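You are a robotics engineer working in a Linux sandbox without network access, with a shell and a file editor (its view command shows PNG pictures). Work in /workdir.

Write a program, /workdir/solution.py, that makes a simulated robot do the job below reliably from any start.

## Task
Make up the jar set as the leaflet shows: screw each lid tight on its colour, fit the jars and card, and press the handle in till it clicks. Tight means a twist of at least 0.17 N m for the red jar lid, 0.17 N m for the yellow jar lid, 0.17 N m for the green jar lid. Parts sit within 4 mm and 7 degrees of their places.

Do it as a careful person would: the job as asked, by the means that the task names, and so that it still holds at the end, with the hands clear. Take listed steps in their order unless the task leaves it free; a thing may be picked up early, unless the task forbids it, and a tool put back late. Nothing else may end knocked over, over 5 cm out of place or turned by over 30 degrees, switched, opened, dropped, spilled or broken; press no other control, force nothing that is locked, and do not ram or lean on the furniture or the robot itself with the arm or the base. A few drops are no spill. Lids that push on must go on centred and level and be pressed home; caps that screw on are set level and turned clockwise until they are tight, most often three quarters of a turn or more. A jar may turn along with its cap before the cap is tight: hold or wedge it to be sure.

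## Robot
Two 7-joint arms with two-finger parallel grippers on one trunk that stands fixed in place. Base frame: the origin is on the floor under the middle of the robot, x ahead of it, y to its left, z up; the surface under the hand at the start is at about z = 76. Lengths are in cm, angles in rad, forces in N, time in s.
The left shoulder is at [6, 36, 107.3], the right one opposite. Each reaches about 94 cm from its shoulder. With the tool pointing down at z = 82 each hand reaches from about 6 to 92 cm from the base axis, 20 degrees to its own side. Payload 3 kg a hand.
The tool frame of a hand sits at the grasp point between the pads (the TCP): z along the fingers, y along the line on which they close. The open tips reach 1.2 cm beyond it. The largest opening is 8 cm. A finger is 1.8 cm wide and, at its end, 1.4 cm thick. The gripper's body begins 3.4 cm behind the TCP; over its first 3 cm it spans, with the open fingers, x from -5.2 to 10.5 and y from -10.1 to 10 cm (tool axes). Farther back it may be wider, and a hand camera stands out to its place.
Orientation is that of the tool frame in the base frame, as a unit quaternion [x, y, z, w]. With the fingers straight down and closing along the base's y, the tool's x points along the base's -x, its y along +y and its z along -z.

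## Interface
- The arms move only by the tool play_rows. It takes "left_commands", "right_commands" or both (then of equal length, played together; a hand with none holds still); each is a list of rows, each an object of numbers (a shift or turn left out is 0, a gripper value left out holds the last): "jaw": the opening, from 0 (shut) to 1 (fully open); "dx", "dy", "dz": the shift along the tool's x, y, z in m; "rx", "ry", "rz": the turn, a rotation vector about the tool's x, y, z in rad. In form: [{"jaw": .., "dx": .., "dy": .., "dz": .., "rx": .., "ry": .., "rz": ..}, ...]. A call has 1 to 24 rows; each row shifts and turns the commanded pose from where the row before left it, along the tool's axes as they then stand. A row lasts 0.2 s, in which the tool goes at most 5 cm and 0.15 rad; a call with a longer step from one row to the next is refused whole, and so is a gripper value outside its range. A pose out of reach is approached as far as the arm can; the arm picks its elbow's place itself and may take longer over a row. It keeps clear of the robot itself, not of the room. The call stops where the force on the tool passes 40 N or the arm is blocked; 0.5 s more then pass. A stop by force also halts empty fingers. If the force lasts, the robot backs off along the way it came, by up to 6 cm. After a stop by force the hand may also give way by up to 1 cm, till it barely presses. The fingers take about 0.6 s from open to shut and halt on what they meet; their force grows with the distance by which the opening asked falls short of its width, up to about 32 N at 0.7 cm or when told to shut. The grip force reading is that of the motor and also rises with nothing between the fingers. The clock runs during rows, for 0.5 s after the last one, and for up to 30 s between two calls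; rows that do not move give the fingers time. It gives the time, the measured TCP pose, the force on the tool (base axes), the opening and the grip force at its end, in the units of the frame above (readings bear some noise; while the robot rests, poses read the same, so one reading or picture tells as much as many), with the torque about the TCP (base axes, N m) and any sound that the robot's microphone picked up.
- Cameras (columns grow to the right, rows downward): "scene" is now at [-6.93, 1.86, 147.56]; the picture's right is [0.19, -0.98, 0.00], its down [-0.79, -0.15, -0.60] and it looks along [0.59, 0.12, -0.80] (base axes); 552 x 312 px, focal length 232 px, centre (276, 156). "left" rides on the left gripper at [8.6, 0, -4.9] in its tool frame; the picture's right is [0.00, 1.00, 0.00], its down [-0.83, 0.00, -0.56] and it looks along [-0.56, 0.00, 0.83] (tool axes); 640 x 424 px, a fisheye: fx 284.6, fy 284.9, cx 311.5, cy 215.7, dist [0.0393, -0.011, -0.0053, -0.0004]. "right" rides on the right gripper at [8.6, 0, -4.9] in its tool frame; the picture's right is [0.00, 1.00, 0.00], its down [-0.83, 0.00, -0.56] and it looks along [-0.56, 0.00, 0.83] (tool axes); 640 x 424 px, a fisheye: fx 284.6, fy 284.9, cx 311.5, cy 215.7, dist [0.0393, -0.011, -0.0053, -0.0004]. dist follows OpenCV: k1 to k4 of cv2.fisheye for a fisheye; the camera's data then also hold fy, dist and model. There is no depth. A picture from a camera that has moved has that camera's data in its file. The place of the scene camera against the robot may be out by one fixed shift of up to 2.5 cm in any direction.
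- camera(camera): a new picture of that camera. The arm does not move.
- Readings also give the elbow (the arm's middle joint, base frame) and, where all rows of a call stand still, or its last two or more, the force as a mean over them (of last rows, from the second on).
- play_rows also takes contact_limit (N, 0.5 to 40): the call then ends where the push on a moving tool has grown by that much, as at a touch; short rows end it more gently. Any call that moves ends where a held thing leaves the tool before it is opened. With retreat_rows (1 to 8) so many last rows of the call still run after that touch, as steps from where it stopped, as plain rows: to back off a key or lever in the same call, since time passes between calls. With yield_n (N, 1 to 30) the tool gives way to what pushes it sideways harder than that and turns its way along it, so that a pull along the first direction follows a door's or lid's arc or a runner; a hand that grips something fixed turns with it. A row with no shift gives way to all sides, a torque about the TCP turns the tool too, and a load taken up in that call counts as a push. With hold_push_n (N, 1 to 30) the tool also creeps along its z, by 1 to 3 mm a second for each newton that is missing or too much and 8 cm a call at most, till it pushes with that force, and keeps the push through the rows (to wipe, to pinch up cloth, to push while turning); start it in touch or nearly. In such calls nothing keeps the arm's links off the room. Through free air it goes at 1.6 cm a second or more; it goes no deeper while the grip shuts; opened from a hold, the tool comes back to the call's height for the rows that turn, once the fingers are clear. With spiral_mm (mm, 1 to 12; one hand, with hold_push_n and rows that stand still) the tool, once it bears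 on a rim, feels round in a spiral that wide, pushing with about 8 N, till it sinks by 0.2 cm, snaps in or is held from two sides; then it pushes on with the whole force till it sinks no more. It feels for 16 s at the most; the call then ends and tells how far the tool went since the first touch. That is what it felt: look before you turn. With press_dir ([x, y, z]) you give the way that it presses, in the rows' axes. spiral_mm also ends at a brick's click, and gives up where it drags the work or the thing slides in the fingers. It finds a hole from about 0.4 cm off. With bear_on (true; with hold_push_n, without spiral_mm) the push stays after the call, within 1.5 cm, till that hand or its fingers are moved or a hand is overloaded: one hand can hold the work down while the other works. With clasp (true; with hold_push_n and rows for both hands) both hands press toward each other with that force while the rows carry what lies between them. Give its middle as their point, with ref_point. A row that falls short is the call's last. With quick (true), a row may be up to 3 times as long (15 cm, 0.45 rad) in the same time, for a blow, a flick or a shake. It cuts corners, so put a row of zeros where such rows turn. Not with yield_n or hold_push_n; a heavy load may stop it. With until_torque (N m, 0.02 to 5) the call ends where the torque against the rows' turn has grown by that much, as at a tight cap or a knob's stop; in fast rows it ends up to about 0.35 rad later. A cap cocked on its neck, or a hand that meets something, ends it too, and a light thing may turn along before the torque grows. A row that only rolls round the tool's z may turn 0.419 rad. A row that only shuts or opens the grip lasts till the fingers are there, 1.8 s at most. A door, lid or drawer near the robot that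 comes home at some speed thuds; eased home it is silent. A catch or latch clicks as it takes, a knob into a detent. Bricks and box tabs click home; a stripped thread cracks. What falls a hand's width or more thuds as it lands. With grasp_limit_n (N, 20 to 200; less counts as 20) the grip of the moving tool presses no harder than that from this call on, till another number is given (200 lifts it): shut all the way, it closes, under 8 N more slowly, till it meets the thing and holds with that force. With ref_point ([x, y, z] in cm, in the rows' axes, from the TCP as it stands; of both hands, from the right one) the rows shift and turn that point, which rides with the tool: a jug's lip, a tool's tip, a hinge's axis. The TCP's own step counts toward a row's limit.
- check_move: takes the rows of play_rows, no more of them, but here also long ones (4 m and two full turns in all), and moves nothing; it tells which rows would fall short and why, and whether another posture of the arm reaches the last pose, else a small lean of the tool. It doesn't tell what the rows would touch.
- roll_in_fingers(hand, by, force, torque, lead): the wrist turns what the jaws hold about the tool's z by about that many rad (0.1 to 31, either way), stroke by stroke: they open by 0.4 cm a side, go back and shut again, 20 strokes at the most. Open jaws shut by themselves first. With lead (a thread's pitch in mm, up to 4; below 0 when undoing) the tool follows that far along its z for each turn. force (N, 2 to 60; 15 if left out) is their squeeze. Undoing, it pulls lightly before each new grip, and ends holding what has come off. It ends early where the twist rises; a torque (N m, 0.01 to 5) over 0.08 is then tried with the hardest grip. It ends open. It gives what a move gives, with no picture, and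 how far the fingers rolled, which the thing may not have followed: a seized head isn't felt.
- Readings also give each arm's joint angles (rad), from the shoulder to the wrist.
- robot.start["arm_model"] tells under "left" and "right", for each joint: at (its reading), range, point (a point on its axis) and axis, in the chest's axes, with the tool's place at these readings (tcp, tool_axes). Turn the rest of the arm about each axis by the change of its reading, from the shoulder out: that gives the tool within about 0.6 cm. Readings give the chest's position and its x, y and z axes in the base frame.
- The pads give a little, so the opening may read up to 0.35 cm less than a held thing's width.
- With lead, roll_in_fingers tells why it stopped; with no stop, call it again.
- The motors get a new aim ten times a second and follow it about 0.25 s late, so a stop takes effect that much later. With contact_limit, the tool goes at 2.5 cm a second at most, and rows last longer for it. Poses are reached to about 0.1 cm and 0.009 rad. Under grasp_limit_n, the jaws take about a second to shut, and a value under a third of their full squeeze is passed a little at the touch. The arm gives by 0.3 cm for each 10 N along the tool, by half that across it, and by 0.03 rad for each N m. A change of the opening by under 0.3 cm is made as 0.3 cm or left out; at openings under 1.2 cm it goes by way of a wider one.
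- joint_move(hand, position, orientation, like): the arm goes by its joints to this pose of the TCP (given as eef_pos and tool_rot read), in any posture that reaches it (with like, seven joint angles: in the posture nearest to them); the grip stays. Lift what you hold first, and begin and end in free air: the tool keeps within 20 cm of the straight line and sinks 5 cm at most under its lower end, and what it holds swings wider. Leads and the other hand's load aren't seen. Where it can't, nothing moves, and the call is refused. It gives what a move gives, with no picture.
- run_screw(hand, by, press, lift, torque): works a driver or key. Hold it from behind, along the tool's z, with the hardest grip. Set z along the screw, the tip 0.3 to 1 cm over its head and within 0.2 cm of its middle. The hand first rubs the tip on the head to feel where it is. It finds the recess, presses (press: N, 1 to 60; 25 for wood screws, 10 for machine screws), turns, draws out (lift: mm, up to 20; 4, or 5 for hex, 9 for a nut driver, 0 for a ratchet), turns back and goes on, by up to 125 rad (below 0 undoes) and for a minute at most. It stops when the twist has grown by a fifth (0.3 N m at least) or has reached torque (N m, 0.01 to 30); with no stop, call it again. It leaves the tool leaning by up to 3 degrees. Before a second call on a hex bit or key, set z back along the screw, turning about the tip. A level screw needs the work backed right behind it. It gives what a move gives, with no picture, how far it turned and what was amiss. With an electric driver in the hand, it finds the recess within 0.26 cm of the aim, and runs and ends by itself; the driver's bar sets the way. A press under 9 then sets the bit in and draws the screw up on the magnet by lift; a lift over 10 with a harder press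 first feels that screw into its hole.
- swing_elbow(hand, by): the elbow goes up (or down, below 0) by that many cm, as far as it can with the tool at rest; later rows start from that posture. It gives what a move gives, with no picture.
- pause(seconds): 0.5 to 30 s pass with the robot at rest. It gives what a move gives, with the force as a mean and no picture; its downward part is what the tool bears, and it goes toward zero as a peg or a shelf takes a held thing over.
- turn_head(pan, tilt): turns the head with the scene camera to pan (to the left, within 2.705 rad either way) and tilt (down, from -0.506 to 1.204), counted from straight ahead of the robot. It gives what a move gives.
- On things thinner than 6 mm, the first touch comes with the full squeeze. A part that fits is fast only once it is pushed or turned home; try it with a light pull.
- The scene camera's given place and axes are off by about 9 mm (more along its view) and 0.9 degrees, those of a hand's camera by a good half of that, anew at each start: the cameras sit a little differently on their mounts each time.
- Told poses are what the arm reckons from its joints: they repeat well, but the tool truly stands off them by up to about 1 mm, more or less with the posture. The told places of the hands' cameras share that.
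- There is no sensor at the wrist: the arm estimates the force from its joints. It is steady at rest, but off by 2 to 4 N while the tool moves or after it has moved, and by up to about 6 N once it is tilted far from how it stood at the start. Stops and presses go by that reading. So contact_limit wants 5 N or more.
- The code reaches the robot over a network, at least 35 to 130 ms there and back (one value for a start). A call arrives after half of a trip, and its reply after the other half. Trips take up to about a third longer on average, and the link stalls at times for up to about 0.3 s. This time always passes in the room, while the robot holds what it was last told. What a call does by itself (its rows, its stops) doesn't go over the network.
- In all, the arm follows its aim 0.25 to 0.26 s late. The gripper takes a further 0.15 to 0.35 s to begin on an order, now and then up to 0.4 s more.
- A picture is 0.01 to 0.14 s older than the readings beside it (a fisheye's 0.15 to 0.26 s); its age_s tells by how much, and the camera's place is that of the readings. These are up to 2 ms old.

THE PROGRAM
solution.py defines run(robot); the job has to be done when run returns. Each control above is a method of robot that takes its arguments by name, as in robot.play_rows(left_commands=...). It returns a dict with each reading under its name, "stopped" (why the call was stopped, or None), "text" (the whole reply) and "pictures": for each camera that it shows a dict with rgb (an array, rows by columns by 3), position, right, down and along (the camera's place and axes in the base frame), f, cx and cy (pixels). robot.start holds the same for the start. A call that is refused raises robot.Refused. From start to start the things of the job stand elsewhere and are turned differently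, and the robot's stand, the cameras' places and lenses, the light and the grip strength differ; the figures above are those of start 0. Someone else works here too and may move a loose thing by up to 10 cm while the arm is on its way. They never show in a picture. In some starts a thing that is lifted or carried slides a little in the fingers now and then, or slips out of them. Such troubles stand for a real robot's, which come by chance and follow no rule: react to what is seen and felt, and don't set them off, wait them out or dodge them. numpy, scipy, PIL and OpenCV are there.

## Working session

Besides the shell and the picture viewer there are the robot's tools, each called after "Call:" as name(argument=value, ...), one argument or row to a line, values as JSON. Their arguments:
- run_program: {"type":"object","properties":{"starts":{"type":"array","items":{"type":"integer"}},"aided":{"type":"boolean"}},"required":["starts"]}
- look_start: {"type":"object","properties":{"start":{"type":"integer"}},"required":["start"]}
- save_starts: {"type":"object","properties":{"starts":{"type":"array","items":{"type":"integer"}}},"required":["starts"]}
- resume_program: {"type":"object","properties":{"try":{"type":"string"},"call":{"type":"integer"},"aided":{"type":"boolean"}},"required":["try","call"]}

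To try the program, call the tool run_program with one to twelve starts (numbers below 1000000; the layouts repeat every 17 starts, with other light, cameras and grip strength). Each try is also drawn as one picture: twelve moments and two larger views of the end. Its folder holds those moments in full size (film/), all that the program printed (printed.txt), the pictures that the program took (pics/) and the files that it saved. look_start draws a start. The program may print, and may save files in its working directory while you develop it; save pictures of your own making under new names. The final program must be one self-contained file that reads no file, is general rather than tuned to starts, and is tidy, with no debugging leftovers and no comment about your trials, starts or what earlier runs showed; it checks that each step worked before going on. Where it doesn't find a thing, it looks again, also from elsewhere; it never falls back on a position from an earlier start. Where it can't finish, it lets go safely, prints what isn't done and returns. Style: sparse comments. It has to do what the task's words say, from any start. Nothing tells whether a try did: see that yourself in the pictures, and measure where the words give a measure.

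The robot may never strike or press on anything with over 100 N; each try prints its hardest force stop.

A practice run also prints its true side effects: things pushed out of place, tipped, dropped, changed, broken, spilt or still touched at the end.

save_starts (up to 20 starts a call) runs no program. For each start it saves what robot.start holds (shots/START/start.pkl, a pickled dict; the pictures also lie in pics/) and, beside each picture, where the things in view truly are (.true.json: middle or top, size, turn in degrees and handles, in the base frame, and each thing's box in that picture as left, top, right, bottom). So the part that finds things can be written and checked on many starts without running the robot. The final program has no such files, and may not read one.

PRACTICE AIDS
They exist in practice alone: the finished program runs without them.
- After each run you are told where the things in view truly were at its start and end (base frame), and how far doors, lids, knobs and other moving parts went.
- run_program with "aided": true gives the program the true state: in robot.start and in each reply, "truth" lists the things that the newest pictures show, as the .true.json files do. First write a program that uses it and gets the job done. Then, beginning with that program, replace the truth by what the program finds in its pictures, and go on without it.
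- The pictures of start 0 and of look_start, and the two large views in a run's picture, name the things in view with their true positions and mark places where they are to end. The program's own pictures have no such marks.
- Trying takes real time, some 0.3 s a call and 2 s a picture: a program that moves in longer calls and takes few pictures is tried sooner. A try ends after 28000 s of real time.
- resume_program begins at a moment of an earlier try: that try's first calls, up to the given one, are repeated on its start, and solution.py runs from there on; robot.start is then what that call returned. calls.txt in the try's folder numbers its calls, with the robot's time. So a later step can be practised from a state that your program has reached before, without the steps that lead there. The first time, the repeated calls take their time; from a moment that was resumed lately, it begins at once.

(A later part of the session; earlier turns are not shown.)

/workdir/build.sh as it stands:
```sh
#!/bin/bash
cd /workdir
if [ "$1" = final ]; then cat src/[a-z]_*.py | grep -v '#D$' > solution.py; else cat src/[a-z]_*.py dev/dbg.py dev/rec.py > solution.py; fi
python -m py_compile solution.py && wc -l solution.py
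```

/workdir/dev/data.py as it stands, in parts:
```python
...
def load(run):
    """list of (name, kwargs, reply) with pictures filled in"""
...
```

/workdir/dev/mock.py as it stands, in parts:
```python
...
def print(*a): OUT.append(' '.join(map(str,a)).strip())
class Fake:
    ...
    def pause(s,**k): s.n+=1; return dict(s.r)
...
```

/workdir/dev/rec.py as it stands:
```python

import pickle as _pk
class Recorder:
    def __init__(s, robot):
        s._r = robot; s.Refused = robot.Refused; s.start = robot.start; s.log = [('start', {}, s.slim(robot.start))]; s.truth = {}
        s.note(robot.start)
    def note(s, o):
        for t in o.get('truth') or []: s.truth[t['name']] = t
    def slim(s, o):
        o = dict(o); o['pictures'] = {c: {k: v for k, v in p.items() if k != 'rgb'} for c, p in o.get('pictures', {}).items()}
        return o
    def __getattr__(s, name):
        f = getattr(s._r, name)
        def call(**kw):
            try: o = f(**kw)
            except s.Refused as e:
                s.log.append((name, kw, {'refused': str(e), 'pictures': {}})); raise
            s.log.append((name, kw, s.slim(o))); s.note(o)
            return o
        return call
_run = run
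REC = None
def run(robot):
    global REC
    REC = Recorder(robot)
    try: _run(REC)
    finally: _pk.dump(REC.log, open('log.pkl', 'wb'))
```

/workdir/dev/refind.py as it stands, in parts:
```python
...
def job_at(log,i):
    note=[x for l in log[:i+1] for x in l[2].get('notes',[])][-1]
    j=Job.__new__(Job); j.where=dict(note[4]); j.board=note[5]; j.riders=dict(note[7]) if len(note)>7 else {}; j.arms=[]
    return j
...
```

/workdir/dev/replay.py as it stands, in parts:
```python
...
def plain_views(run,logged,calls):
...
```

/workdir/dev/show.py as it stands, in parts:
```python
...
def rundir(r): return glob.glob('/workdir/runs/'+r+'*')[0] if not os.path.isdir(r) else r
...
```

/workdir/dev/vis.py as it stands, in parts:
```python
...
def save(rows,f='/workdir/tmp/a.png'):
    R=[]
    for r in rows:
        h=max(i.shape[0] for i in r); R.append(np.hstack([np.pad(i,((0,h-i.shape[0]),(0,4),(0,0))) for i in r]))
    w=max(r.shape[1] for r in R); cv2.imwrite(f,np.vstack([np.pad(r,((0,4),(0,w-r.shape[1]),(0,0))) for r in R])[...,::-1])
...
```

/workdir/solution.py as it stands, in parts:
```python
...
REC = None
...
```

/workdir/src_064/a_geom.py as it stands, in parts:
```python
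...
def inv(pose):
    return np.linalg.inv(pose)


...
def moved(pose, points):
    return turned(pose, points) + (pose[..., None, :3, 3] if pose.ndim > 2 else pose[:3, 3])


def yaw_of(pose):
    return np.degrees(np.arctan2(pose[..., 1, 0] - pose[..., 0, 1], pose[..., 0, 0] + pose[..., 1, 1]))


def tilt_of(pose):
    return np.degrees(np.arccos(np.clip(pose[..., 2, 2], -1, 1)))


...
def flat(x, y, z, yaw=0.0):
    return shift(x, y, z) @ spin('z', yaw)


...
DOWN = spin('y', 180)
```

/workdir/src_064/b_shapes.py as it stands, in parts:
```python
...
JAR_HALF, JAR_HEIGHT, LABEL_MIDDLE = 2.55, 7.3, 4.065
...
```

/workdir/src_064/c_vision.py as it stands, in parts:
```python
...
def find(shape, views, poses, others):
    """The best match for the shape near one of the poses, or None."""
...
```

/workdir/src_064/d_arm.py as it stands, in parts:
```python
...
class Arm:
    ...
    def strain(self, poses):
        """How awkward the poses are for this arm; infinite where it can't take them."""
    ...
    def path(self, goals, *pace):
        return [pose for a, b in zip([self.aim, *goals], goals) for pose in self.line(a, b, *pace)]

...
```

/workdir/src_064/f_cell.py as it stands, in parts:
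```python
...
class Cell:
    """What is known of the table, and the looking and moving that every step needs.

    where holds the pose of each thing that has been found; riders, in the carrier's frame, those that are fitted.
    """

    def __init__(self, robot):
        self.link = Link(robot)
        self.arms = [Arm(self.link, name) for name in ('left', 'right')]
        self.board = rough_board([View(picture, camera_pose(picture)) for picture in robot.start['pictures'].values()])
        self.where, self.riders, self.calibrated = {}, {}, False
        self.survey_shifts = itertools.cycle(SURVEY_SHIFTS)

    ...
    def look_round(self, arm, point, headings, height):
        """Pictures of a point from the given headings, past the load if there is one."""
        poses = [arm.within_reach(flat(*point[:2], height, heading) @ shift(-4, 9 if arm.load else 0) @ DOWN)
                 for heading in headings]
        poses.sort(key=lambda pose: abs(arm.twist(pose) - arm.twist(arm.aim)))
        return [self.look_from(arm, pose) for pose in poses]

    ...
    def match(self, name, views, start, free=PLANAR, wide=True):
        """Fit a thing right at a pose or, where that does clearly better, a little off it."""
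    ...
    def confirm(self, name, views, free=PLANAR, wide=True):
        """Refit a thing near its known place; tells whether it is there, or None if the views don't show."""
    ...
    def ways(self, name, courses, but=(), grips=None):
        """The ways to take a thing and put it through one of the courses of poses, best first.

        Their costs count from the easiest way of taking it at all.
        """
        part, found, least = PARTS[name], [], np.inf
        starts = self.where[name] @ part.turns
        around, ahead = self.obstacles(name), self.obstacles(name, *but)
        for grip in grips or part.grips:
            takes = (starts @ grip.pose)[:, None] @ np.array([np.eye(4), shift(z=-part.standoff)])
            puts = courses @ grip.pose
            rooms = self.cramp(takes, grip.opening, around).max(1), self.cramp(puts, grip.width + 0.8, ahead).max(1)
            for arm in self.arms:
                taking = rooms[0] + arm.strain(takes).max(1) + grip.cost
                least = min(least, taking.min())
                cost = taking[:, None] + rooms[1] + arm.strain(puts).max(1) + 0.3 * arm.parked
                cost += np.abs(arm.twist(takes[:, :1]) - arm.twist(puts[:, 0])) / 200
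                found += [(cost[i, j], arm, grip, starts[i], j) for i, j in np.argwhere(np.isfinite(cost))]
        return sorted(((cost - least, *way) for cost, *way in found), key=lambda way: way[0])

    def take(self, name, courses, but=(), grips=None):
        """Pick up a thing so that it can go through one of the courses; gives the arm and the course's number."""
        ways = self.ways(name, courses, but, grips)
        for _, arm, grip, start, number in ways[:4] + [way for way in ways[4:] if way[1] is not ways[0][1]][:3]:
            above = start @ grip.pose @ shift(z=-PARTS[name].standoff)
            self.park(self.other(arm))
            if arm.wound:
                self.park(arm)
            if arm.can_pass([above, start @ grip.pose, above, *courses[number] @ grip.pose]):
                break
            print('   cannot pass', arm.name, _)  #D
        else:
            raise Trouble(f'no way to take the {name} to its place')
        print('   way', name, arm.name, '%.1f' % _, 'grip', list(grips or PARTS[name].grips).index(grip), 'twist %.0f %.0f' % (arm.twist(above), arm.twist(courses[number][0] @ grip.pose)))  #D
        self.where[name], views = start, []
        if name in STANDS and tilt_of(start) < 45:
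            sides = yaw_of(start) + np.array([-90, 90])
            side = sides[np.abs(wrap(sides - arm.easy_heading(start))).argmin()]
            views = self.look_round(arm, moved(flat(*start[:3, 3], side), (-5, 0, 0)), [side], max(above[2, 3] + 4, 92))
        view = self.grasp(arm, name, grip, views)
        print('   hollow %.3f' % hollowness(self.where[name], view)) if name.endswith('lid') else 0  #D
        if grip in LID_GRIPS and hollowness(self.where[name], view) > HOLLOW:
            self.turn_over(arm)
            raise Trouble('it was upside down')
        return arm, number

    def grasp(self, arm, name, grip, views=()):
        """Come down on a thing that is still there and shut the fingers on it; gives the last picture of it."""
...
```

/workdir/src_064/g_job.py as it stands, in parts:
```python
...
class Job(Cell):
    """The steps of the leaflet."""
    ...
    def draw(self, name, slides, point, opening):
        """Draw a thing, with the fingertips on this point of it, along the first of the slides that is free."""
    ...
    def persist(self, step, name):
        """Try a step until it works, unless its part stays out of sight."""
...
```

```bash
cd /workdir; ls runs/064_start8012/pics | head -60 | tr '\n' ' '; cat runs/064_start8012/pics/$(ls runs/064_start8012/pics | grep json | sed -n 20p); echo; cat dev/replay.py; cat dev/vis.py; ls dev
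```

```text
000_left.json 000_left.png 000_right.json 000_right.png 000_scene.json 000_scene.png 006_left.json 006_left.png 010_left.json 010_left.png 013_left.json 013_left.png 017_left.json 017_left.png 024_right.json 024_right.png 028_right.json 028_right.png 031_right.json 031_right.png 035_right.json 035_right.png 045_left.json 045_left.png 061_left.json 061_left.png 064_left.json 064_left.png 069_left.json 069_left.png 076_left.json 076_left.png 083_left.json 083_left.png 098_left.json 098_left.png 101_left.json 101_left.png 106_left.json 106_left.png 111_left.json 111_left.png 118_left.json 118_left.png 122_left.json 122_left.png 127_left.json 127_left.png 132_left.json 132_left.png 141_left.json 141_left.png 144_left.json 144_left.png 147_left.json 147_left.png 151_left.json 151_left.png 159_right.json 159_right.png {"position": [55.17, 32.49, 103.93], "right": [-0.8194, 0.5733, 0.0], "down": [0.4728, 0.6757, 0.5656], "along": [0.3242, 0.4634, -0.8247], "f": 284.6, "cx": 311.5, "cy": 215.7, "fy": 284.9, "dist": [0.0393, -0.011, -0.0053, -0.0004], "model": "fisheye", "age_s": 0.235}
"""views of an unaided run, with the seats of a logged run on the same start"""
import sys,json; sys.path.insert(0,'/workdir/dev')
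from refind import *
from PIL import Image
def plain_views(run,logged,calls):
    d=rundir(run); log=load(rundir(logged)); note=[x for l in log for x in l[2].get('notes',[])][-1]
    cams=[int(l.split()[0]) for l in open(d+'/calls.txt') if l.split()[-1]=='camera']
    m=dict(zip(cams,[p for p in sorted(glob.glob(d+'/pics/*.png')) if not os.path.basename(p).startswith('000')])); out=[]
    for i,w in calls:
        c=m[i][:-4].split('_')[-1]; p=json.load(open(m[i][:-3]+'json')); p['rgb']=np.array(Image.open(m[i]).convert('RGB'))
        mount=inv(tool(log[0][2],c))@told(log[0][2]['pictures'][c]); P=camera_pose(p)
        v=View(p,P,note[6][c=='right'],P@inv(mount),w).balance(note[5]); v.file=m[i]; v.cam=c; out.append(v)
    return out,job_at(log,len(log)-1)
import sys, time; sys.path.insert(0,'/workdir/dev')
from data import *
for f in ('a_geom','b_shapes','c_vision'): exec(compile(open(f'/workdir/src/{f}.py').read(), f, 'exec'))
def tool(o,h):
    T=shift(*o[h+'_eef_pos']); T[:3,:3]=Rotation.from_quat(o[h+'_tool_rot']).as_matrix(); return T
def told(p):
    T=shift(*p['position']); T[:3,:3]=Rotation.from_matrix(np.stack([p[k] for k in ('right','down','along')],1)).as_matrix(); return T
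def views_of(log, mounts=None):
    last=log[0][2]; out=[]
    for n,kw,o in log:
        if 'left_eef_pos' in o: last=o
        for c,p in o['pictures'].items():
            hd=() if c=='scene' else (tool(last,c),last[c+'_grip_width'])
            tl=told(p) if c=='scene' else tool(last,c)@inv(tool(log[0][2],c))@told(log[0][2]['pictures'][c])
            v=View(pic(p),tl,np.eye(4) if not mounts or c not in mounts else mounts[c],*hd); v.truth={t['name']:t for t in o.get('truth') or []}; v.cam=c; v.first=n=='start'; v.file=p['file']; out.append(v)
    return out
def vec(T): return np.r_[T[:3,3],np.degrees(rotvec(T))]
def draw(v,items,scale=3,crop=None,others=Solid(),pad=25,size=None):
    im=cv2.imread(v.file)[...,::-1]
    E=[(Edges(s,p,v,0.2,others),s,p) for s,p in items]
    if crop:
        uv=v.project(np.vstack([moved(p,s.edges).reshape(-1,3) for s,p in items])); lo=np.clip(uv.min(0)-pad,0,[630,414]).astype(int); hi=np.clip(uv.max(0)+pad,lo+10,[640,424]).astype(int)
    else: lo=np.array([0,0]); hi=np.array(im.shape[1::-1])
    if size: scale=size/max(hi-lo)
    im=cv2.resize(im[lo[1]:hi[1],lo[0]:hi[0]],None,fx=scale,fy=scale,interpolation=cv2.INTER_CUBIC)
    for e,s,p in E:
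        for a,b in moved(p,s.edges[e.index]):
            q=((v.project(np.array([a*.75+b*.25,a*.25+b*.75]))-lo+.5)*scale-.5)*16
            cv2.line(im,tuple(q[0].astype(int)),tuple(q[1].astype(int)),(0,255,255),1,cv2.LINE_AA,4)
    return im[::-1,::-1] if v.cam!='scene' else im
def save(rows,f='/workdir/tmp/a.png'):
    R=[]
    for r in rows:
        h=max(i.shape[0] for i in r); R.append(np.hstack([np.pad(i,((0,h-i.shape[0]),(0,4),(0,0))) for i in r]))
    w=max(r.shape[1] for r in R); cv2.imwrite(f,np.vstack([np.pad(r,((0,4),(0,w-r.shape[1]),(0,0))) for r in R])[...,::-1])
np.set_printoptions(precision=2,suppress=True,linewidth=170)
NAMES={'carrier':'wooden jar carrier','card':'whale card','handle':'carrying handle','block':'slotted block','holder':'handle holder',**{c+' jar':c+' sweet jar' for c in COLOURS},**{c+' lid':c+' jar lid' for c in COLOURS}}
def error(name,pose,T):
    t=T[NAMES[name]]; mid={'carrier':(0,-0.91,1.5),'card':(0,0,2.3),'handle':(0,0,6.4),'block':(0,0,.85),'holder':(0,0,1.05)}.get(name,(0,0,3.65) if 'jar' in name else (0,0,.8))
    d=moved(pose,np.array(mid,float))-t['centre']; per=90 if 'jar' in name else 360 if name=='carrier' else 180
    return np.r_[d,0 if 'lid' in name else wrap(yaw_of(pose)-t['yaw'],per),tilt_of(pose)-t['tilt']]
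blockdbg.py
brief.py
cal1.py
calls.py
camlib.py
cardfind.py
cardhyp.py
cardrot.py
carerr.py
cfeas.py
data.py
dbg.py
dbgnames.py
endtruth.py
ex1.py
ex10.py
ex11.py
ex12.py
ex13.py
ex14.py
ex15.py
ex16.py
ex17.py
ex2.py
ex3.py
ex4.py
ex5.py
ex6.py
ex7.py
ex8.py
ex9.py
exlib.py
exp1.py
exp2.py
failinfo.py
failinfo2.py
gather.py
hfeas.py
hollow.py
hollow2.py
hyp.py
inhand.py
jfeas.py
lay.py
layouts.py
lidpics.py
meas.py
meas2.py
meas3.py
mock.py
mont.py
moves.py
odd.py
old.py
randlay.py
rec.py
rect.py
refind.py
replay.py
resurvey.py
show.py
stress.py
tipm.py
tq.py
vis.py
why.py
```

```bash
cd /workdir && python3 dev/brief.py 065 | cut -c1-260; grep -n "" runs/065_start8012/debug.txt | sed -n '/way card/,$p' | head -50
```

```text
== 065_start8012
   [32] red jar L 1.8 g5
   [50] red jar L 0.8 g0 -0.01
   [72] yellow jar L 1.3 g0 0.01
   [94] green jar L 1.4 g0 -0.00
   [116] red lid L 1.1 g0 -0.04 tight@468 F9 max-early 0.12 [0.02 0.08 0.13 0.18 0.14 0.67 0.66]
   [214] yellow lid L 1.3 g0 -0.06 tight@468 F12 max-early 0.20 [0.13 0.22 0.45 0.38 0.35 0.39 0.52]
   [314] green lid L 1.2 g0 -0.06 tight@466 F10 max-early 0.13 [0.09 0.23 0.19 0.25 0.72 0.49 0.62]
   [415] card R 3.2 g16 0.76 1.20 0.73 1.32 0.75 1.25 1.56 0.29 !![471] card: it does not go into its slot!!
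   [476] card R 2.9 g16 0.45 <drag -6.6 left [-3. -4.] 25>
   [529] handle R 2.8 g2 0.15 <pressed 15 0.13> <pressed 25 0.02 heard: snap> !![565] The set is made up.!!
263:[415]    way card right 3.2 grip 16 twist -157 -100
264:[421]    confirm card was (-0.05 -0.06 -0.00 0.1 0.0) fit (-0.05 -0.08 -0.00 -0.1 0.0) sh 0.73 n 48 lk 0.71
265:[427]    confirm carrier was (-0.05 0.02 -0.00 -0.3 0.0) fit (-0.08 0.05 -0.00 -0.5 0.0) sh 0.86 n 149 lk 0.80
266:[427]    refit red jar was (0.02 0.07 0.05 -0.4 0.0) fit (-0.00 0.01 0.05 -0.3 0.0) sh 1.00 n 12 lk 0.00
267:[427]    refit yellow jar was (-0.06 -0.01 0.05 0.0 0.0) fit (-0.07 -0.07 0.05 0.1 0.0) sh 1.00 n 12 lk 0.00
268:[427]    refit green jar was (0.13 0.05 0.05 1.7 0.0) fit (-0.02 0.02 0.05 1.1 0.0) sh 0.79 n 11 lk 0.00
269:[427]    refit red lid was (0.04 0.03 0.05 0.0 0.0) fit (0.01 0.05 0.05 0.0 0.0) sh 1.00 n 24 lk 0.00
270:[427]    refit yellow lid was (-0.05 -0.03 0.05 0.0 0.0) fit (-0.03 -0.04 0.05 0.0 0.0) sh 1.00 n 24 lk 0.00
271:[427]    refit green lid was (0.04 -0.01 0.07 0.0 0.0) fit (0.08 0.02 0.05 0.0 0.0) sh 0.96 n 23 lk 0.00
272:[430]    confirm carrier was (-0.08 0.05 -0.00 -0.5 0.0) fit (-0.08 0.01 -0.00 -0.5 0.0) sh 0.84 n 97 lk 0.55
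273:[430]    confirm carrier was (-0.08 0.05 -0.00 -0.5 0.0) fit (-0.08 0.03 -0.00 -0.5 0.0) sh 0.87 n 238 lk 0.70
274:[433]    sag 0.09
275:[437]    short 0.76 (0, 0) 
276:[441]    short 1.20 (0.27, 0) 
277:[445]    short 0.73 (-0.27, 0) 
278:[449]    short 1.32 (0, 0.15) 
279:[453]    short 0.75 (0, -0.15) 
280:[457]    short 1.25 (0.55, 0) 
281:[461]    short 1.56 (-0.55, 0) 
282:[465]    confirm block was (-0.04 -0.06 0.05 0.1 0.0) fit (-0.05 -0.05 0.05 -0.2 0.0) sh 0.95 n 19 lk 0.95
283:[468]    short 0.29 (0, 0) 
284:[471] card: it does not go into its slot
285:[476]    way card right 2.9 grip 16 twist -157 -100
286:[482]    confirm card was (0.05 0.05 -0.00 -0.2 0.0) fit (0.02 -0.08 -0.00 -0.2 0.0) sh 0.74 n 50 lk 0.71
287:[488]    confirm carrier was (0.02 0.23 -0.00 0.5 0.0) fit (-0.03 0.02 -0.00 0.1 0.0) sh 0.91 n 157 lk 0.82
288:[488]    refit red jar was (-0.03 -0.08 0.05 -0.7 0.0) fit (-0.02 -0.08 0.05 -0.5 0.0) sh 1.00 n 12 lk 0.00
289:[488]    refit yellow jar was (-0.01 -0.11 0.05 -2.3 0.0) fit (-0.03 -0.07 0.05 -0.4 0.0) sh 1.00 n 12 lk 0.00
290:[488]    refit green jar was (-0.08 0.04 0.05 -0.3 0.0) fit (-0.05 0.00 0.05 0.1 0.0) sh 0.93 n 13 lk 0.00
291:[488]    refit red lid was (-0.02 -0.03 0.05 0.0 0.0) fit (-0.01 -0.04 0.05 0.0 0.0) sh 1.00 n 24 lk 0.00
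292:[488]    refit yellow lid was (0.02 -0.08 0.05 0.0 0.0) fit (-0.01 -0.03 0.05 0.0 0.0) sh 1.00 n 24 lk 0.00
293:[488]    refit green lid was (0.02 0.04 0.05 0.0 0.0) fit (0.02 0.02 0.05 0.0 0.0) sh 0.92 n 22 lk 0.00
294:[491]    confirm carrier was (-0.03 0.02 -0.00 0.1 0.0) fit (0.00 0.04 -0.00 -0.0 0.0) sh 0.75 n 88 lk 0.54
295:[491]    confirm carrier was (-0.03 0.02 -0.00 0.1 0.0) fit (-0.02 0.03 -0.00 0.1 0.0) sh 0.84 n 234 lk 0.71
296:[494]    sag 0.08
297:[498]    short 0.45 (0, 0) 
298:[504]    confirm carrier was (-0.02 0.13 -0.00 0.1 0.0) fit (-0.09 0.01 -0.00 -0.2 0.0) sh 0.93 n 149 lk 0.79
299:[504]    refit red jar was (-0.07 -0.06 0.05 0.2 0.0) fit (-0.06 -0.05 0.05 0.3 0.0) sh 1.00 n 12 lk 0.00
300:[504]    refit yellow jar was (-0.08 -0.08 0.05 -0.8 0.0) fit (-0.10 -0.07 0.05 -0.1 0.0) sh 0.92 n 11 lk 0.00
301:[504]    refit green jar was (-0.12 -0.04 0.05 0.8 0.0) fit (-0.13 -0.03 0.05 1.0 0.0) sh 0.93 n 13 lk 0.00
302:[504]    refit red lid was (-0.06 -0.01 0.05 0.0 0.0) fit (-0.05 -0.02 0.05 0.0 0.0) sh 1.00 n 24 lk 0.00
303:[504]    refit yellow lid was (-0.06 -0.04 0.05 0.0 0.0) fit (-0.07 -0.04 0.05 0.0 0.0) sh 1.00 n 24 lk 0.00
304:[504]    refit green lid was (-0.05 -0.02 0.05 0.0 0.0) fit (-0.05 -0.02 0.05 0.0 0.0) sh 0.92 n 22 lk 0.00
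305:[504]    confirm card was (0.09 0.11 -0.00 -0.2 -4.0) fit (-0.06 -0.11 0.18 -0.9 -0.5) sh 0.91 n 31 lk 0.78
306:[504]    confirm card was (0.09 0.11 0.60 -0.2 -4.0) fit (-0.32 -0.27 0.62 0.3 0.7) sh 0.92 n 34 lk 0.75
307:[504]    confirm card was (-0.36 0.28 0.55 -0.2 8.0) fit (-0.15 -0.20 0.38 -1.1 0.0) sh 0.83 n 29 lk 0.76
308:[504]    confirm card was (0.54 -0.05 0.55 -0.2 8.0) fit (-0.32 -0.27 0.61 0.5 0.7) sh 0.95 n 35 lk 0.75
309:[504]    drag -6.6 left [-3. -4.] 25
310:[509]    confirm carrier was (-0.09 0.01 -0.00 -0.2 0.0) fit (0.05 0.06 -0.00 0.0 0.0) sh 0.81 n 117 lk 0.46
311:[519]    confirm carrier was (0.10 -0.24 0.00 -4.2 0.0) fit (0.03 0.09 0.00 -0.5 0.0) sh 0.83 n 140 lk 0.56
312:[519]    refit red jar was (0.02 -0.07 0.05 4.1 0.0) fit (-0.00 0.00 0.05 0.9 0.0) sh 0.84 n 16 lk 0.00
```

```bash
cd /workdir && cat dev/refind.py; cat > tmp/j1.py <<'E'
import sys; sys.path.insert(0,'/workdir/dev')
from replay import *
calls=[(79,8),(82,8),(86,8),(90,7.4),(97,8),(100,8),(104,8),(108,7.4),(148,7.4),(166,7.4)]
V,job=plain_views('064_start8012','065_start8012',calls)
save([[np.ascontiguousarray(draw(v,[],0.6)) for v in V[k:k+4]] for k in (0,4,8)])
E
python3 tmp/j1.py
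```

```text
"""refind.py run name call...  : Cell.find on recorded pictures"""
import sys,glob,time; sys.path.insert(0,'/workdir/dev')
from show import *
for f in ('f_cell','g_job'): exec(compile(open(f'/workdir/src/{f}.py').read(), f, 'exec'))
def check(job,tag,*names,seen=None,start=None):
    if seen: print('  ',tag,names[0],'%.2f/%d/%.2f'%(seen.share,seen.count,seen.looks),'tilt %.1f'%tilt_of(seen.pose))
def job_at(log,i):
    note=[x for l in log[:i+1] for x in l[2].get('notes',[])][-1]
    j=Job.__new__(Job); j.where=dict(note[4]); j.board=note[5]; j.riders=dict(note[7]) if len(note)>7 else {}; j.arms=[]
    return j
if __name__=='__main__':
    log=load(rundir(sys.argv[1])); name=sys.argv[2].replace('_',' '); calls=list(map(int,sys.argv[3:]))
    views=[view_at(log,i) for i in calls]; j=job_at(log,calls[0]); t0=time.time()
    near=j.where.get(name)
    if sys.argv[1].startswith('027'):
        j.where['carrier']=flat(63.8,5.9,78.4,-93)@shift(0,.91,-1.5); j.where['holder']=flat(61.6,-26.6,76.9); near=flat(55,-10,80)
    ok=j.find(name,views,near); print('found',ok,'%.1fs'%(time.time()-t0))
    if ok: s_=j.match(name,views,j.where[name],FREE,False)
    T={}
    for v in views: T.update(v.truth)
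    if ok:
        print(j.where[name]); 
        if NAMES[name] in T: print(T[NAMES[name]]['centre'],T[NAMES[name]]['yaw'],T[NAMES[name]]['tilt'],error(name,j.where[name],T))
        save([[draw(v,[(PARTS[name].shape,j.where[name])],crop=True,size=500) for v in views]])
```

View /workdir/tmp/a.png

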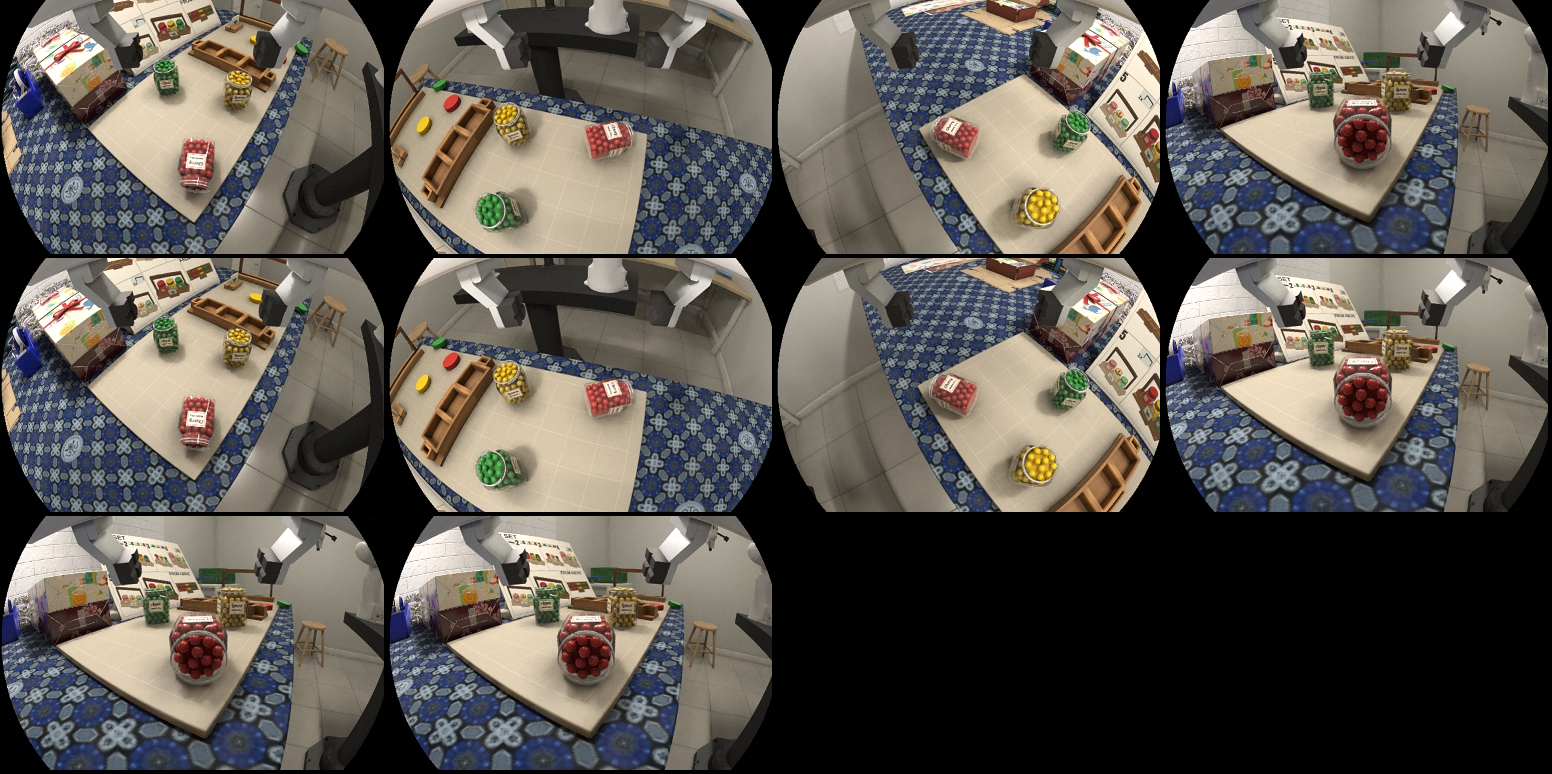

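```bash
cd /workdir && cat > tmp/j2.py <<'E'
import sys; sys.path.insert(0,'/workdir/dev')
from replay import *
calls=[(79,8),(82,8),(86,8),(90,7.4),(97,8),(100,8),(104,8),(108,7.4),(148,7.4),(166,7.4)]
V,job=plain_views('064_start8012','065_start8012',calls)
log=load(rundir('065_start8012')); job=job_at(log,31); job.riders={}
print(job.find('red jar',V[:3],flat(60,46,79)), vec(job.where['red jar']))
P=job.where['red jar'].copy()
for vs in ([3],[7],[8],[9],[0,3],[1,3],[2,3],[4,7]):
    job.where['red jar']=P.copy()
    s=job.match('red jar',[V[i] for i in vs],P)
    print(vs,'vis',s.visible,job.confirm('red jar',[V[i] for i in vs]), vec(inv(P)@job.where['red jar']))
E
python3 tmp/j2.py | grep -v "^   confirm"; grep -n "def check\|def load" -A3 dev/data.py | head
```

```text
True [ 62.5   42.87  79.45 -46.85 -80.88 -46.85]
[3] vis 0 None [0. 0. 0. 0. 0. 0.]
[7] vis 0 None [0. 0. 0. 0. 0. 0.]
[8] vis 0 None [0. 0. 0. 0. 0. 0.]
[9] vis 0 None [0. 0. 0. 0. 0. 0.]
[0, 3] vis 15 True [-0.   -0.15 -0.03  0.01 -0.    0.  ]
[1, 3] vis 27 True [-0.   -0.02  0.03 -0.12  0.   -0.  ]
[2, 3] vis 24 True [ 0.    0.02 -0.16  0.02 -0.    0.  ]
[4, 7] vis 15 True [-0.   -0.13 -0.03  0.   -0.    0.  ]
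2:def load(run):
3-    """list of (name, kwargs, reply) with pictures filled in"""
4-    d = run if os.path.isdir(run) else '/workdir/runs/' + run
5-    log = pickle.load(open(d + '/log.pkl', 'rb'))
```

```bash
cd /workdir && python3 - <<'E'
p='src/f_cell.py'; s=open(p).read()
def rep(a,b):
    global s
    assert s.count(a)==1,a
    s=s.replace(a,b)
rep("""    where holds the pose of each thing that has been found; riders, in the carrier's frame, those that are fitted.
""","""    where holds the pose of each thing that has been found; riders, in the carrier's frame, those that are fitted;
    tried, the tool's pose at each attempt to take something.
""")
rep("self.where, self.riders, self.calibrated = {}, {}, False","self.where, self.riders, self.tried, self.calibrated = {}, {}, [], False")
rep("""        Their costs count from the easiest way of taking it at all.
""","""        Their costs count from the easiest way of taking it at all, and rise each time that a way is tried.
""")
rep("""            for arm in self.arms:
                taking = rooms[0] + arm.strain(takes).max(1) + grip.cost
""","""            tries = sum(np.abs((takes[:, 0] - tool) * (1, 1, 1, 0.1)).max((1, 2)) < 0.1 for tool in self.tried)
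            for arm in self.arms:
                taking = rooms[0] + arm.strain(takes).max(1) + grip.cost + 1.5 * tries
""")
rep("""        self.where[name], views = start, []
""","""        self.where[name], views = start, []
        self.tried.append(start @ grip.pose)
""")
rep("""        view = self.grasp(arm, name, grip, views)
""","""        elif name.endswith('jar') and tilt_of(start) > 45:
            # Seen end-on, a lying jar shows none of its labels.
            views = self.look_round(arm, moved(start, (0, 0, LABEL_MIDDLE)), [yaw_of(above @ DOWN)], 97)
        view = self.grasp(arm, name, grip, views)
""")
open(p,'w').write(s)
E
sed -i 's/j.riders=dict(note\[7\]) if len(note)>7 else {}; j.arms=\[\]/j.riders=dict(note[7]) if len(note)>7 else {}; j.arms=[]; j.tried=[]/' dev/refind.py
cat > dev/ex18.py <<'E'


def run(robot):
    start = robot.pause(seconds=0.5)
    start['pictures'] = {c: robot.camera(camera=c)['pictures'][c] for c in ('scene', 'left', 'right')}
    robot.start = start
    job = Job(robot)
    print(job.persist(job.fit_jar, 'red jar'))
E
./exp.sh ex18; sed -n 72,80p runs/064_start8012/calls.txt; sed -n 1,60p dev/mock.py
```

```text
1976 solution.py
72 161.3 s pause
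73 162.4 s pause
74 163.7 s play_rows
75 165.1 s play_rows
76 166.2 s pause
77 168.2 s play_rows
78 169.3 s pause
79 169.4 s camera
80 173.4 s play_rows
import sys,glob,time,pickle; sys.path.insert(0,'/workdir/dev')
import data
for f in sorted(glob.glob('/workdir/src/[a-z]_*.py')): exec(compile(open(f).read(),f,'exec'))
np.set_printoptions(precision=1,suppress=True)
check=screwlog=overturn=lambda *a,**k:None
hollowness=lambda *a:0
OUT=[]; _p=print
def print(*a): OUT.append(' '.join(map(str,a)).strip())
class Fake:
    class Refused(Exception): pass
    def __init__(s,start):
        s.start=start; s.r=dict(start); s.r['text']=''; s.r['stopped']=None; s.n=0
    def play_rows(s,**k):
        s.n+=1
        for h in('left','right'):
            for r in k.get(h+'_commands',[]):
                v=np.array([r.get(a,0) for a in('dx','dy','dz','rx','ry','rz')])*(100,100,100,1,1,1)
                assert np.linalg.norm(v[:3])<=5 and np.linalg.norm(v[3:])<=.15,v
                T=shift(*s.r[h+'_eef_pos']); T[:3,:3]=Rotation.from_quat(s.r[h+'_tool_rot']).as_matrix(); T=T@motion(v)
                s.r[h+'_eef_pos']=T[:3,3]; s.r[h+'_tool_rot']=Rotation.from_matrix(T[:3,:3]).as_quat()
                if 'jaw' in r: s.r[h+'_grip_width']=max(r['jaw']*8,s.expect(T))
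        return dict(s.r)
    def pause(s,**k): s.n+=1; return dict(s.r)
    def check_move(s,**k): return {'text':'','every row is in reach':1}
Arm.look=lambda s,b:None
Arm.push=property(lambda s:12.0)
CNT=[0]
def _tq(s):
    CNT[0]+=1; return 0.6 if CNT[0]%140>128 else 0
Arm.torque=property(_tq)
class M(Job):
    def survey(s):
        T=s.T; b=T['beige work board']; s.board=flat(*b['centre'][:2],76.9,b['yaw']+90)
        def P(n,mid):
            t=T[n]; return shift(*t['centre'])@spin('y',-t['tilt'] if t['tilt']<45 else 0)@spin('z',t['yaw'])@spin('x',90 if t['tilt']>45 else 0)@shift(*-np.array(mid))
        s.where={'carrier':P('wooden jar carrier',(0,-.91,1.5)),'holder':P('handle holder',(0,0,1.05)),'block':P('slotted block',(0,0,.85)),'card':P('whale card',(0,0,2.3)),'handle':P('carrying handle',(0,0,6.4))}
        for c in COLOURS: s.where[c+' jar']=P(c+' sweet jar',(0,0,3.65)); s.where[c+' lid']=P(c+' jar lid',(0,0,.8))
        s.k=0
    def confirm(s,name,*a,**k):
        return True
    def check_load(s,*a): pass
    def accept(s,*a): return True
    def seat_matches(s,*a): return []
    def refit_riders(s,*a): pass
    def lower(s,arm,place,*a):
        s.move(arm,place@inv(arm.held)); s.link.heard="snap"; return 0
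if __name__=='__main__':
  for r in data.surveys():
    n=int(r.split('start')[1])
    if len(sys.argv)>1 and str(n) not in sys.argv[1:]: continue
    t0=time.time(); st=pickle.load(open(f'/workdir/shots/{n}/start.pkl','rb')); f=Fake(st); j=M(f); j.T=data.truths(data.load(r))
    def expect(T):
        for nm,p in j.where.items():
            q=moved(inv(p),T[:3,3])
            if 'lid' in nm and np.linalg.norm(q-(0,0,1.6))<.7: return 4.95
        for nm,p in j.where.items():
            for g in (WALL_GRIPS if nm=='carrier' else PARTS[nm].grips):
                if apart(p@g.pose,T)<.5 and not (nm=='carrier' and j.riders): return g.width
        return 0
    f.expect=expect; OUT.clear()
```

Call:
resume_program(
  try="064_start8012",
  call=86,
  aided=true,
)

```text
start 8012: the program ran to its end; ended at 344 s after 78 calls; force stops 0; side effects: none; picture: runs/066_start8012/film.png
truly, at the start (base frame, cm): wooden jar carrier middle [69.9, 16.9, 78.4], turned -5.0 degrees; red sweet jar middle [60.9, 58.8, 78.5], turned -156.0 degrees; yellow sweet jar middle [62.8, 29.3, 80.5], turned 36.0 degrees; green sweet jar middle [76.9, 34.2, 80.5], turned -138.0 degrees; whale card middle [80.0, -5.0, 79.7], turned -90.0 degrees; red jar lid middle [60.0, 5.4, 77.7], turned 175.0 degrees; yellow jar lid middle [68.9, 0.0, 77.7], turned 36.0 degrees; green jar lid middle [54.5, -8.4, 77.4], turned 35.0 degrees; carrying handle middle [71.5, -16.5, 83.8], turned 0.0 degrees; beige work board middle [70.5, 16.0, 76.4], turned -90.0 degrees; handle holder middle [71.5, -16.5, 77.9], turned 0.0 degrees
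truly, at the end (base frame, cm): wooden jar carrier middle [69.9, 16.9, 78.4], turned -5.0 degrees; red sweet jar middle [63.3, 18.5, 81.3], turned -95.0 degrees; yellow sweet jar middle [62.8, 29.3, 80.5], turned 36.0 degrees; green sweet jar middle [76.9, 34.2, 80.5], turned -138.0 degrees; whale card middle [80.0, -5.0, 79.7], turned -90.0 degrees; red jar lid middle [60.0, 5.4, 77.7], turned 175.0 degrees; yellow jar lid middle [68.9, 0.0, 77.7], turned 36.0 degrees; green jar lid middle [54.5, -8.4, 77.4], turned 35.0 degrees; carrying handle middle [71.5, -16.5, 83.8], turned 0.0 degrees; beige work board middle [70.5, 16.0, 76.4], turned -90.0 degrees; leaflet middle [97.3, 13.5, 89.3], turned -92.0 degrees; gift with a red bow middle [96.0, 45.7, 85.9], turned -89.0 degrees; slotted block middle [80.0, -5.0, 77.7], turned -90.0 degrees; maroon gift middle [96.1, 45.9, 79.2], turned -91.0 degrees
truly, parts that move: lower blank right front tab turns from 90 (shut) to 0 (open) degrees: -0 at the start, -0 to -0 on the way, -0 at the end; upper blank right front tab turns from 90 (shut) to 0 (open) degrees: -0 at the start, -0 to -0 on the way, -0 at the end
[78] True
```

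```bash
cd /workdir && cat runs/066_start8012/debug.txt | cut -c1-150 | grep -v " found "; sed -n 1,30p dev/stress.py; cat dev/randlay.py | head -40
```

```text
[32]    confirm card was (0.05 -0.03 -0.00 0.2 0.0) fit (0.05 -0.04 -0.00 0.1 0.0) sh 0.63 n 88 lk 0.80
[32]    confirm card was (-10.35 18.49 0.30 85.3 0.0) fit (-10.19 18.63 0.33 85.3 0.1) sh 0.30 n 68 lk 0.17
[32]    confirm card was (-10.35 18.49 0.90 85.3 0.0) fit (-10.29 18.46 0.86 85.4 0.2) sh 0.30 n 77 lk 0.19
[32]    confirm card was (-10.82 18.53 0.85 85.3 12.0) fit (-10.60 18.62 0.89 85.2 11.8) sh 0.29 n 65 lk 0.18
[32]    confirm card was (-9.87 18.45 0.85 85.3 12.0) fit (-10.02 18.64 0.76 85.3 11.8) sh 0.28 n 68 lk 0.17
[32]    confirm handle was (0.01 -0.05 0.00 0.1 0.0) fit (-0.02 -0.00 0.00 0.1 0.0) sh 0.82 n 337 lk 0.76
[32]    confirm handle was (-1.48 34.41 0.30 -4.7 0.0) fit (-1.72 34.40 0.31 -4.4 0.4) sh 0.38 n 271 lk 0.03
[32]    confirm handle was (-1.48 34.41 0.90 -4.7 0.0) fit (-1.76 34.36 1.10 -4.5 0.5) sh 0.41 n 300 lk 0.03
[32]    confirm red jar was (2.99 -27.55 1.95 -34.7 -90.0) fit (3.37 -28.69 2.24 -32.2 -86.7) sh 0.25 n 21 lk 0.02
[32]    confirm red jar was (2.99 -27.55 2.55 -34.7 -90.0) fit (2.90 -28.89 2.72 -34.4 -85.8) sh 0.30 n 23 lk 0.09
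[32]    confirm red lid was (3.49 13.05 6.85 0.0 0.0) fit (3.47 13.15 6.92 0.0 0.2) sh 0.41 n 95 lk 0.06
[32]    confirm red lid was (3.49 13.05 7.45 0.0 0.0) fit (3.44 13.01 7.45 0.0 0.3) sh 0.43 n 97 lk 0.07
[32]    confirm yellow jar was (7.22 -11.39 0.85 -40.7 0.0) fit (7.19 -12.43 0.84 -41.6 3.8) sh 0.21 n 21 lk -0.02
[32]    confirm yellow jar was (7.22 -11.39 1.45 -40.7 0.0) fit (6.84 -12.18 1.31 -38.9 6.0) sh 0.30 n 25 lk -0.03
[32]    confirm yellow lid was (1.12 17.91 6.85 0.0 0.0) fit (0.83 18.02 6.88 0.0 0.2) sh 0.34 n 81 lk -0.02
[32]    confirm yellow lid was (1.12 17.91 7.45 0.0 0.0) fit (1.15 17.83 7.47 0.0 0.2) sh 0.35 n 85 lk -0.00
[32]    confirm green jar was (-0.35 -16.83 0.85 43.3 0.0) fit (-0.38 -17.76 0.54 42.6 6.1) sh 0.25 n 27 lk 0.07
[32]    confirm green jar was (-0.35 -16.83 1.45 43.3 0.0) fit (1.03 -18.06 1.11 41.9 1.4) sh 0.23 n 30 lk 0.03
[32]    confirm green lid was (22.05 25.77 7.15 0.0 -14.0) fit (21.94 25.88 7.21 0.0 -13.7) sh 0.33 n 80 lk -0.01
[32]    confirm green lid was (22.05 25.77 7.75 0.0 -14.0) fit (21.97 26.06 7.84 0.0 -13.9) sh 0.32 n 79 lk -0.02
[36]    way red jar left 2.1 grip 14 twist -44 110
[42]    confirm red jar was (0.07 -0.10 0.05 -0.4 -0.0) fit (0.10 -0.15 0.05 -0.4 -0.0) sh 0.73 n 11 lk 0.87
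[49]    load red jar was (0.00 -0.07 -0.13 -0.3 -0.9) fit (0.00 -0.07 -0.13 -0.3 -0.9) sh 0.00 n 0 lk 0.00
[56]    way red jar left 0.9 grip 0 twist -52 -33
[60]    confirm red jar was (0.11 -0.11 0.05 -0.0 0.0) fit (0.04 -0.08 0.05 0.1 0.0) sh 1.00 n 12 lk 0.85
[66]    confirm carrier was (0.04 0.10 0.00 0.3 0.0) fit (-0.04 0.08 0.00 0.1 0.0) sh 0.72 n 50 lk 0.91
[66]    load red jar was (-0.01 0.06 -0.06 -0.5 0.3) fit (-0.06 0.07 -0.15 -0.5 0.3) sh 1.00 n 12 lk 0.00
[69]    load red jar was (-0.02 -0.08 0.06 -0.3 -0.6) fit (-0.02 -0.13 -0.03 -0.3 -0.4) sh 1.00 n 12 lk 0.00
[69]    confirm carrier was (-0.04 0.08 0.00 0.1 0.0) fit (-0.13 0.01 0.00 0.2 0.0) sh 0.72 n 52 lk 0.87
[69]    confirm carrier was (-0.04 0.08 0.00 0.1 0.0) fit (-0.09 0.03 0.00 0.1 0.0) sh 0.69 n 87 lk 0.92
[72]    short 0.01 (0, 0) 
[78]    confirm carrier was (-0.09 0.03 0.00 0.1 0.0) fit (0.03 0.06 0.00 0.2 0.0) sh 0.75 n 61 lk 0.89
[78]    confirm red jar was (0.06 -0.10 0.05 0.1 0.0) fit (0.13 -0.06 0.05 0.2 0.0) sh 1.00 n 24 lk 0.79
[78] True
import sys; sys.argv, ARGS = sys.argv[:1], sys.argv[1:]
exec(open('/workdir/dev/mock.py').read().split("if __name__")[0])
TRIES=7
def lay(board,x,y,a):
    over=-14.5-x
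    if over<0: return board@flat(x,y,0,a)
    t=math.atan2(.9,2.5+over)
    return board@shift(-14.5,y,0)@spin('y',-math.degrees(t))@shift(-over)@spin('z',a)
class S(M):
    def rub(s,arm,name,path,opening): s.park(arm)
    def draw(s,name,*a):
        super().draw(name,*a); q=s.where[name]; s.where[name]=lay(s.board,*(inv(s.board)@q)[:2,3],yaw_of(q))
    def search(s,name):
        if not s.where: s.survey()
        return []
    def persist(s,step,name):
        if not s.where: s.survey()
        if s.rng.random()<P and name not in STANDS:
            group=[name]+([STANDS[name]] if name in STANDS else [])
            
            for _ in range(200):
                a=s.rng.uniform(0,6.283); d=s.rng.uniform(5,10); T=shift(d*np.cos(a),d*np.sin(a))
                oth=s.obstacles(*group)
                if all(s.shape(g).bulk.gap(T@s.where[g],oth)[0]>GAP and s.on_board(T@s.where[g],PARTS[g].shape.middle[None],-2 if g[-3:] in('jar','lid') else 2) for g in group):
                    for g in group:
                        q=T@s.where[g]
                        if g[-3:] in('jar','lid') and tilt_of(q)<45: q=lay(s.board,*(inv(s.board)@q)[:2,3],yaw_of(q))
                        s.note(g,q)
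                    print('MOVED',group[0],moved(inv(s.board),s.where[group[0]][:3,3])[:2]); break
        ok=super().persist(step,name)
import sys; ARGS2=sys.argv[1:]; sys.argv=[sys.argv[0],'0','0','1.5']
exec(open('/workdir/dev/stress.py').read().split("if __name__=='__main__':\n  for seed")[0])
st=pickle.load(open('/workdir/shots/0/start.pkl','rb'))
P=float(ARGS2[2]) if len(ARGS2)>2 else 0
def layout(rng):
    board=flat(rng.choice([50,55,60,65,70]),rng.uniform(3,17),BOARD_TOP)
    w={'holder':board@flat(1,-32.5,0),'block':board@flat(9.5,-21,0,-90)}
    w['card']=w['block']@shift(z=.5); w['handle']=w['holder']@shift(z=.5)
    def put(name,draw):
        for _ in range(3000):
            x,y,a=draw(); p=lay(board,x,y,a) if name!='carrier' else board@flat(x,y,0,a)
            if name=='carrier' and moved(inv(board)@p,CARRIER.edges[:,0])[:,0].max()>17.5: continue
            if all(PARTS[name].shape.bulk.gap(p,PARTS[k].shape.bulk.at(q))[0]>(2.2 if k=='carrier' else 1.4) for k,q in w.items()):
                w[name]=p; return
        raise RuntimeError
    U=rng.uniform
    put('carrier',lambda:(4,0,-90) if rng.random()<.15 else (U(-15.5,6),U(-8,12),U(0,360) if rng.random()<.6 else 90*rng.integers(4)))
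    for c in COLOURS: put(c+' jar',lambda:(U(-16,12),U(-8,37),U(0,360)))
    for c in COLOURS: put(c+' lid',lambda:(U(-16,6),U(-25,12),0))
    return board,w
class R(S):
    def survey(s): s.board,w=s.L; s.where=dict(w)
def one(seed):
    rng=np.random.default_rng(seed); f=Fake(st); j=R(f); j.L=layout(rng); j.rng=rng; j.failed=None
    def expect(T):
        for nm,p in j.where.items():
            q=moved(inv(p),T[:3,3])
            if 'lid' in nm and np.linalg.norm(q-(0,0,1.6))<.7: return 4.95
        for nm,p in j.where.items():
            for g in (WALL_GRIPS if nm=='carrier' else [*PARTS[nm].grips,*PARTS[nm].righting]):
                if apart(p@g.pose,T)<.5 and not (nm=='carrier' and j.riders): return g.width
        return 0
    f.expect=expect; OUT.clear(); t0=time.time()
    try: j.work()
    except Exception as e: OUT.append('EXC '+repr(e))
    bad=[o for o in OUT if ':' in o or 'EXC' in o]
    _p(seed,'%.0fs'%(time.time()-t0),'drags',sum(o.startswith('drag') for o in OUT),'OK' if not bad else ' | '.join([o for o in OUT if 'MOVED' in o][-1:]+sorted(set(bad),key=bad.index)),flush=True)
    if j.failed: pickle.dump(j.failed,open(f'/workdir/tmp/fail_{seed}_0.pkl','wb'))
    return j
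if __name__=='__main__':
```

```bash
cd /workdir && timeout 500 python3 dev/randlay.py 0 6 2>&1 | tail -8 | cut -c1-200; ./build.sh final; cp -r src src_067; awk 'length>120' solution.py | wc -l; grep -c "#D\|REC\|truth" solution.py; md5sum solution.py
```

```text
0 4s drags 1 red lid: it was hemmed in
1 1s drags 0 OK
2 5s drags 2 red jar: the yellow jar was in the way
3 1s drags 0 OK
4 1s drags 1 OK
5 1s drags 2 OK
1896 solution.py
0
0
57aaed86d4358d2fce4d874859991fea  solution.py
```

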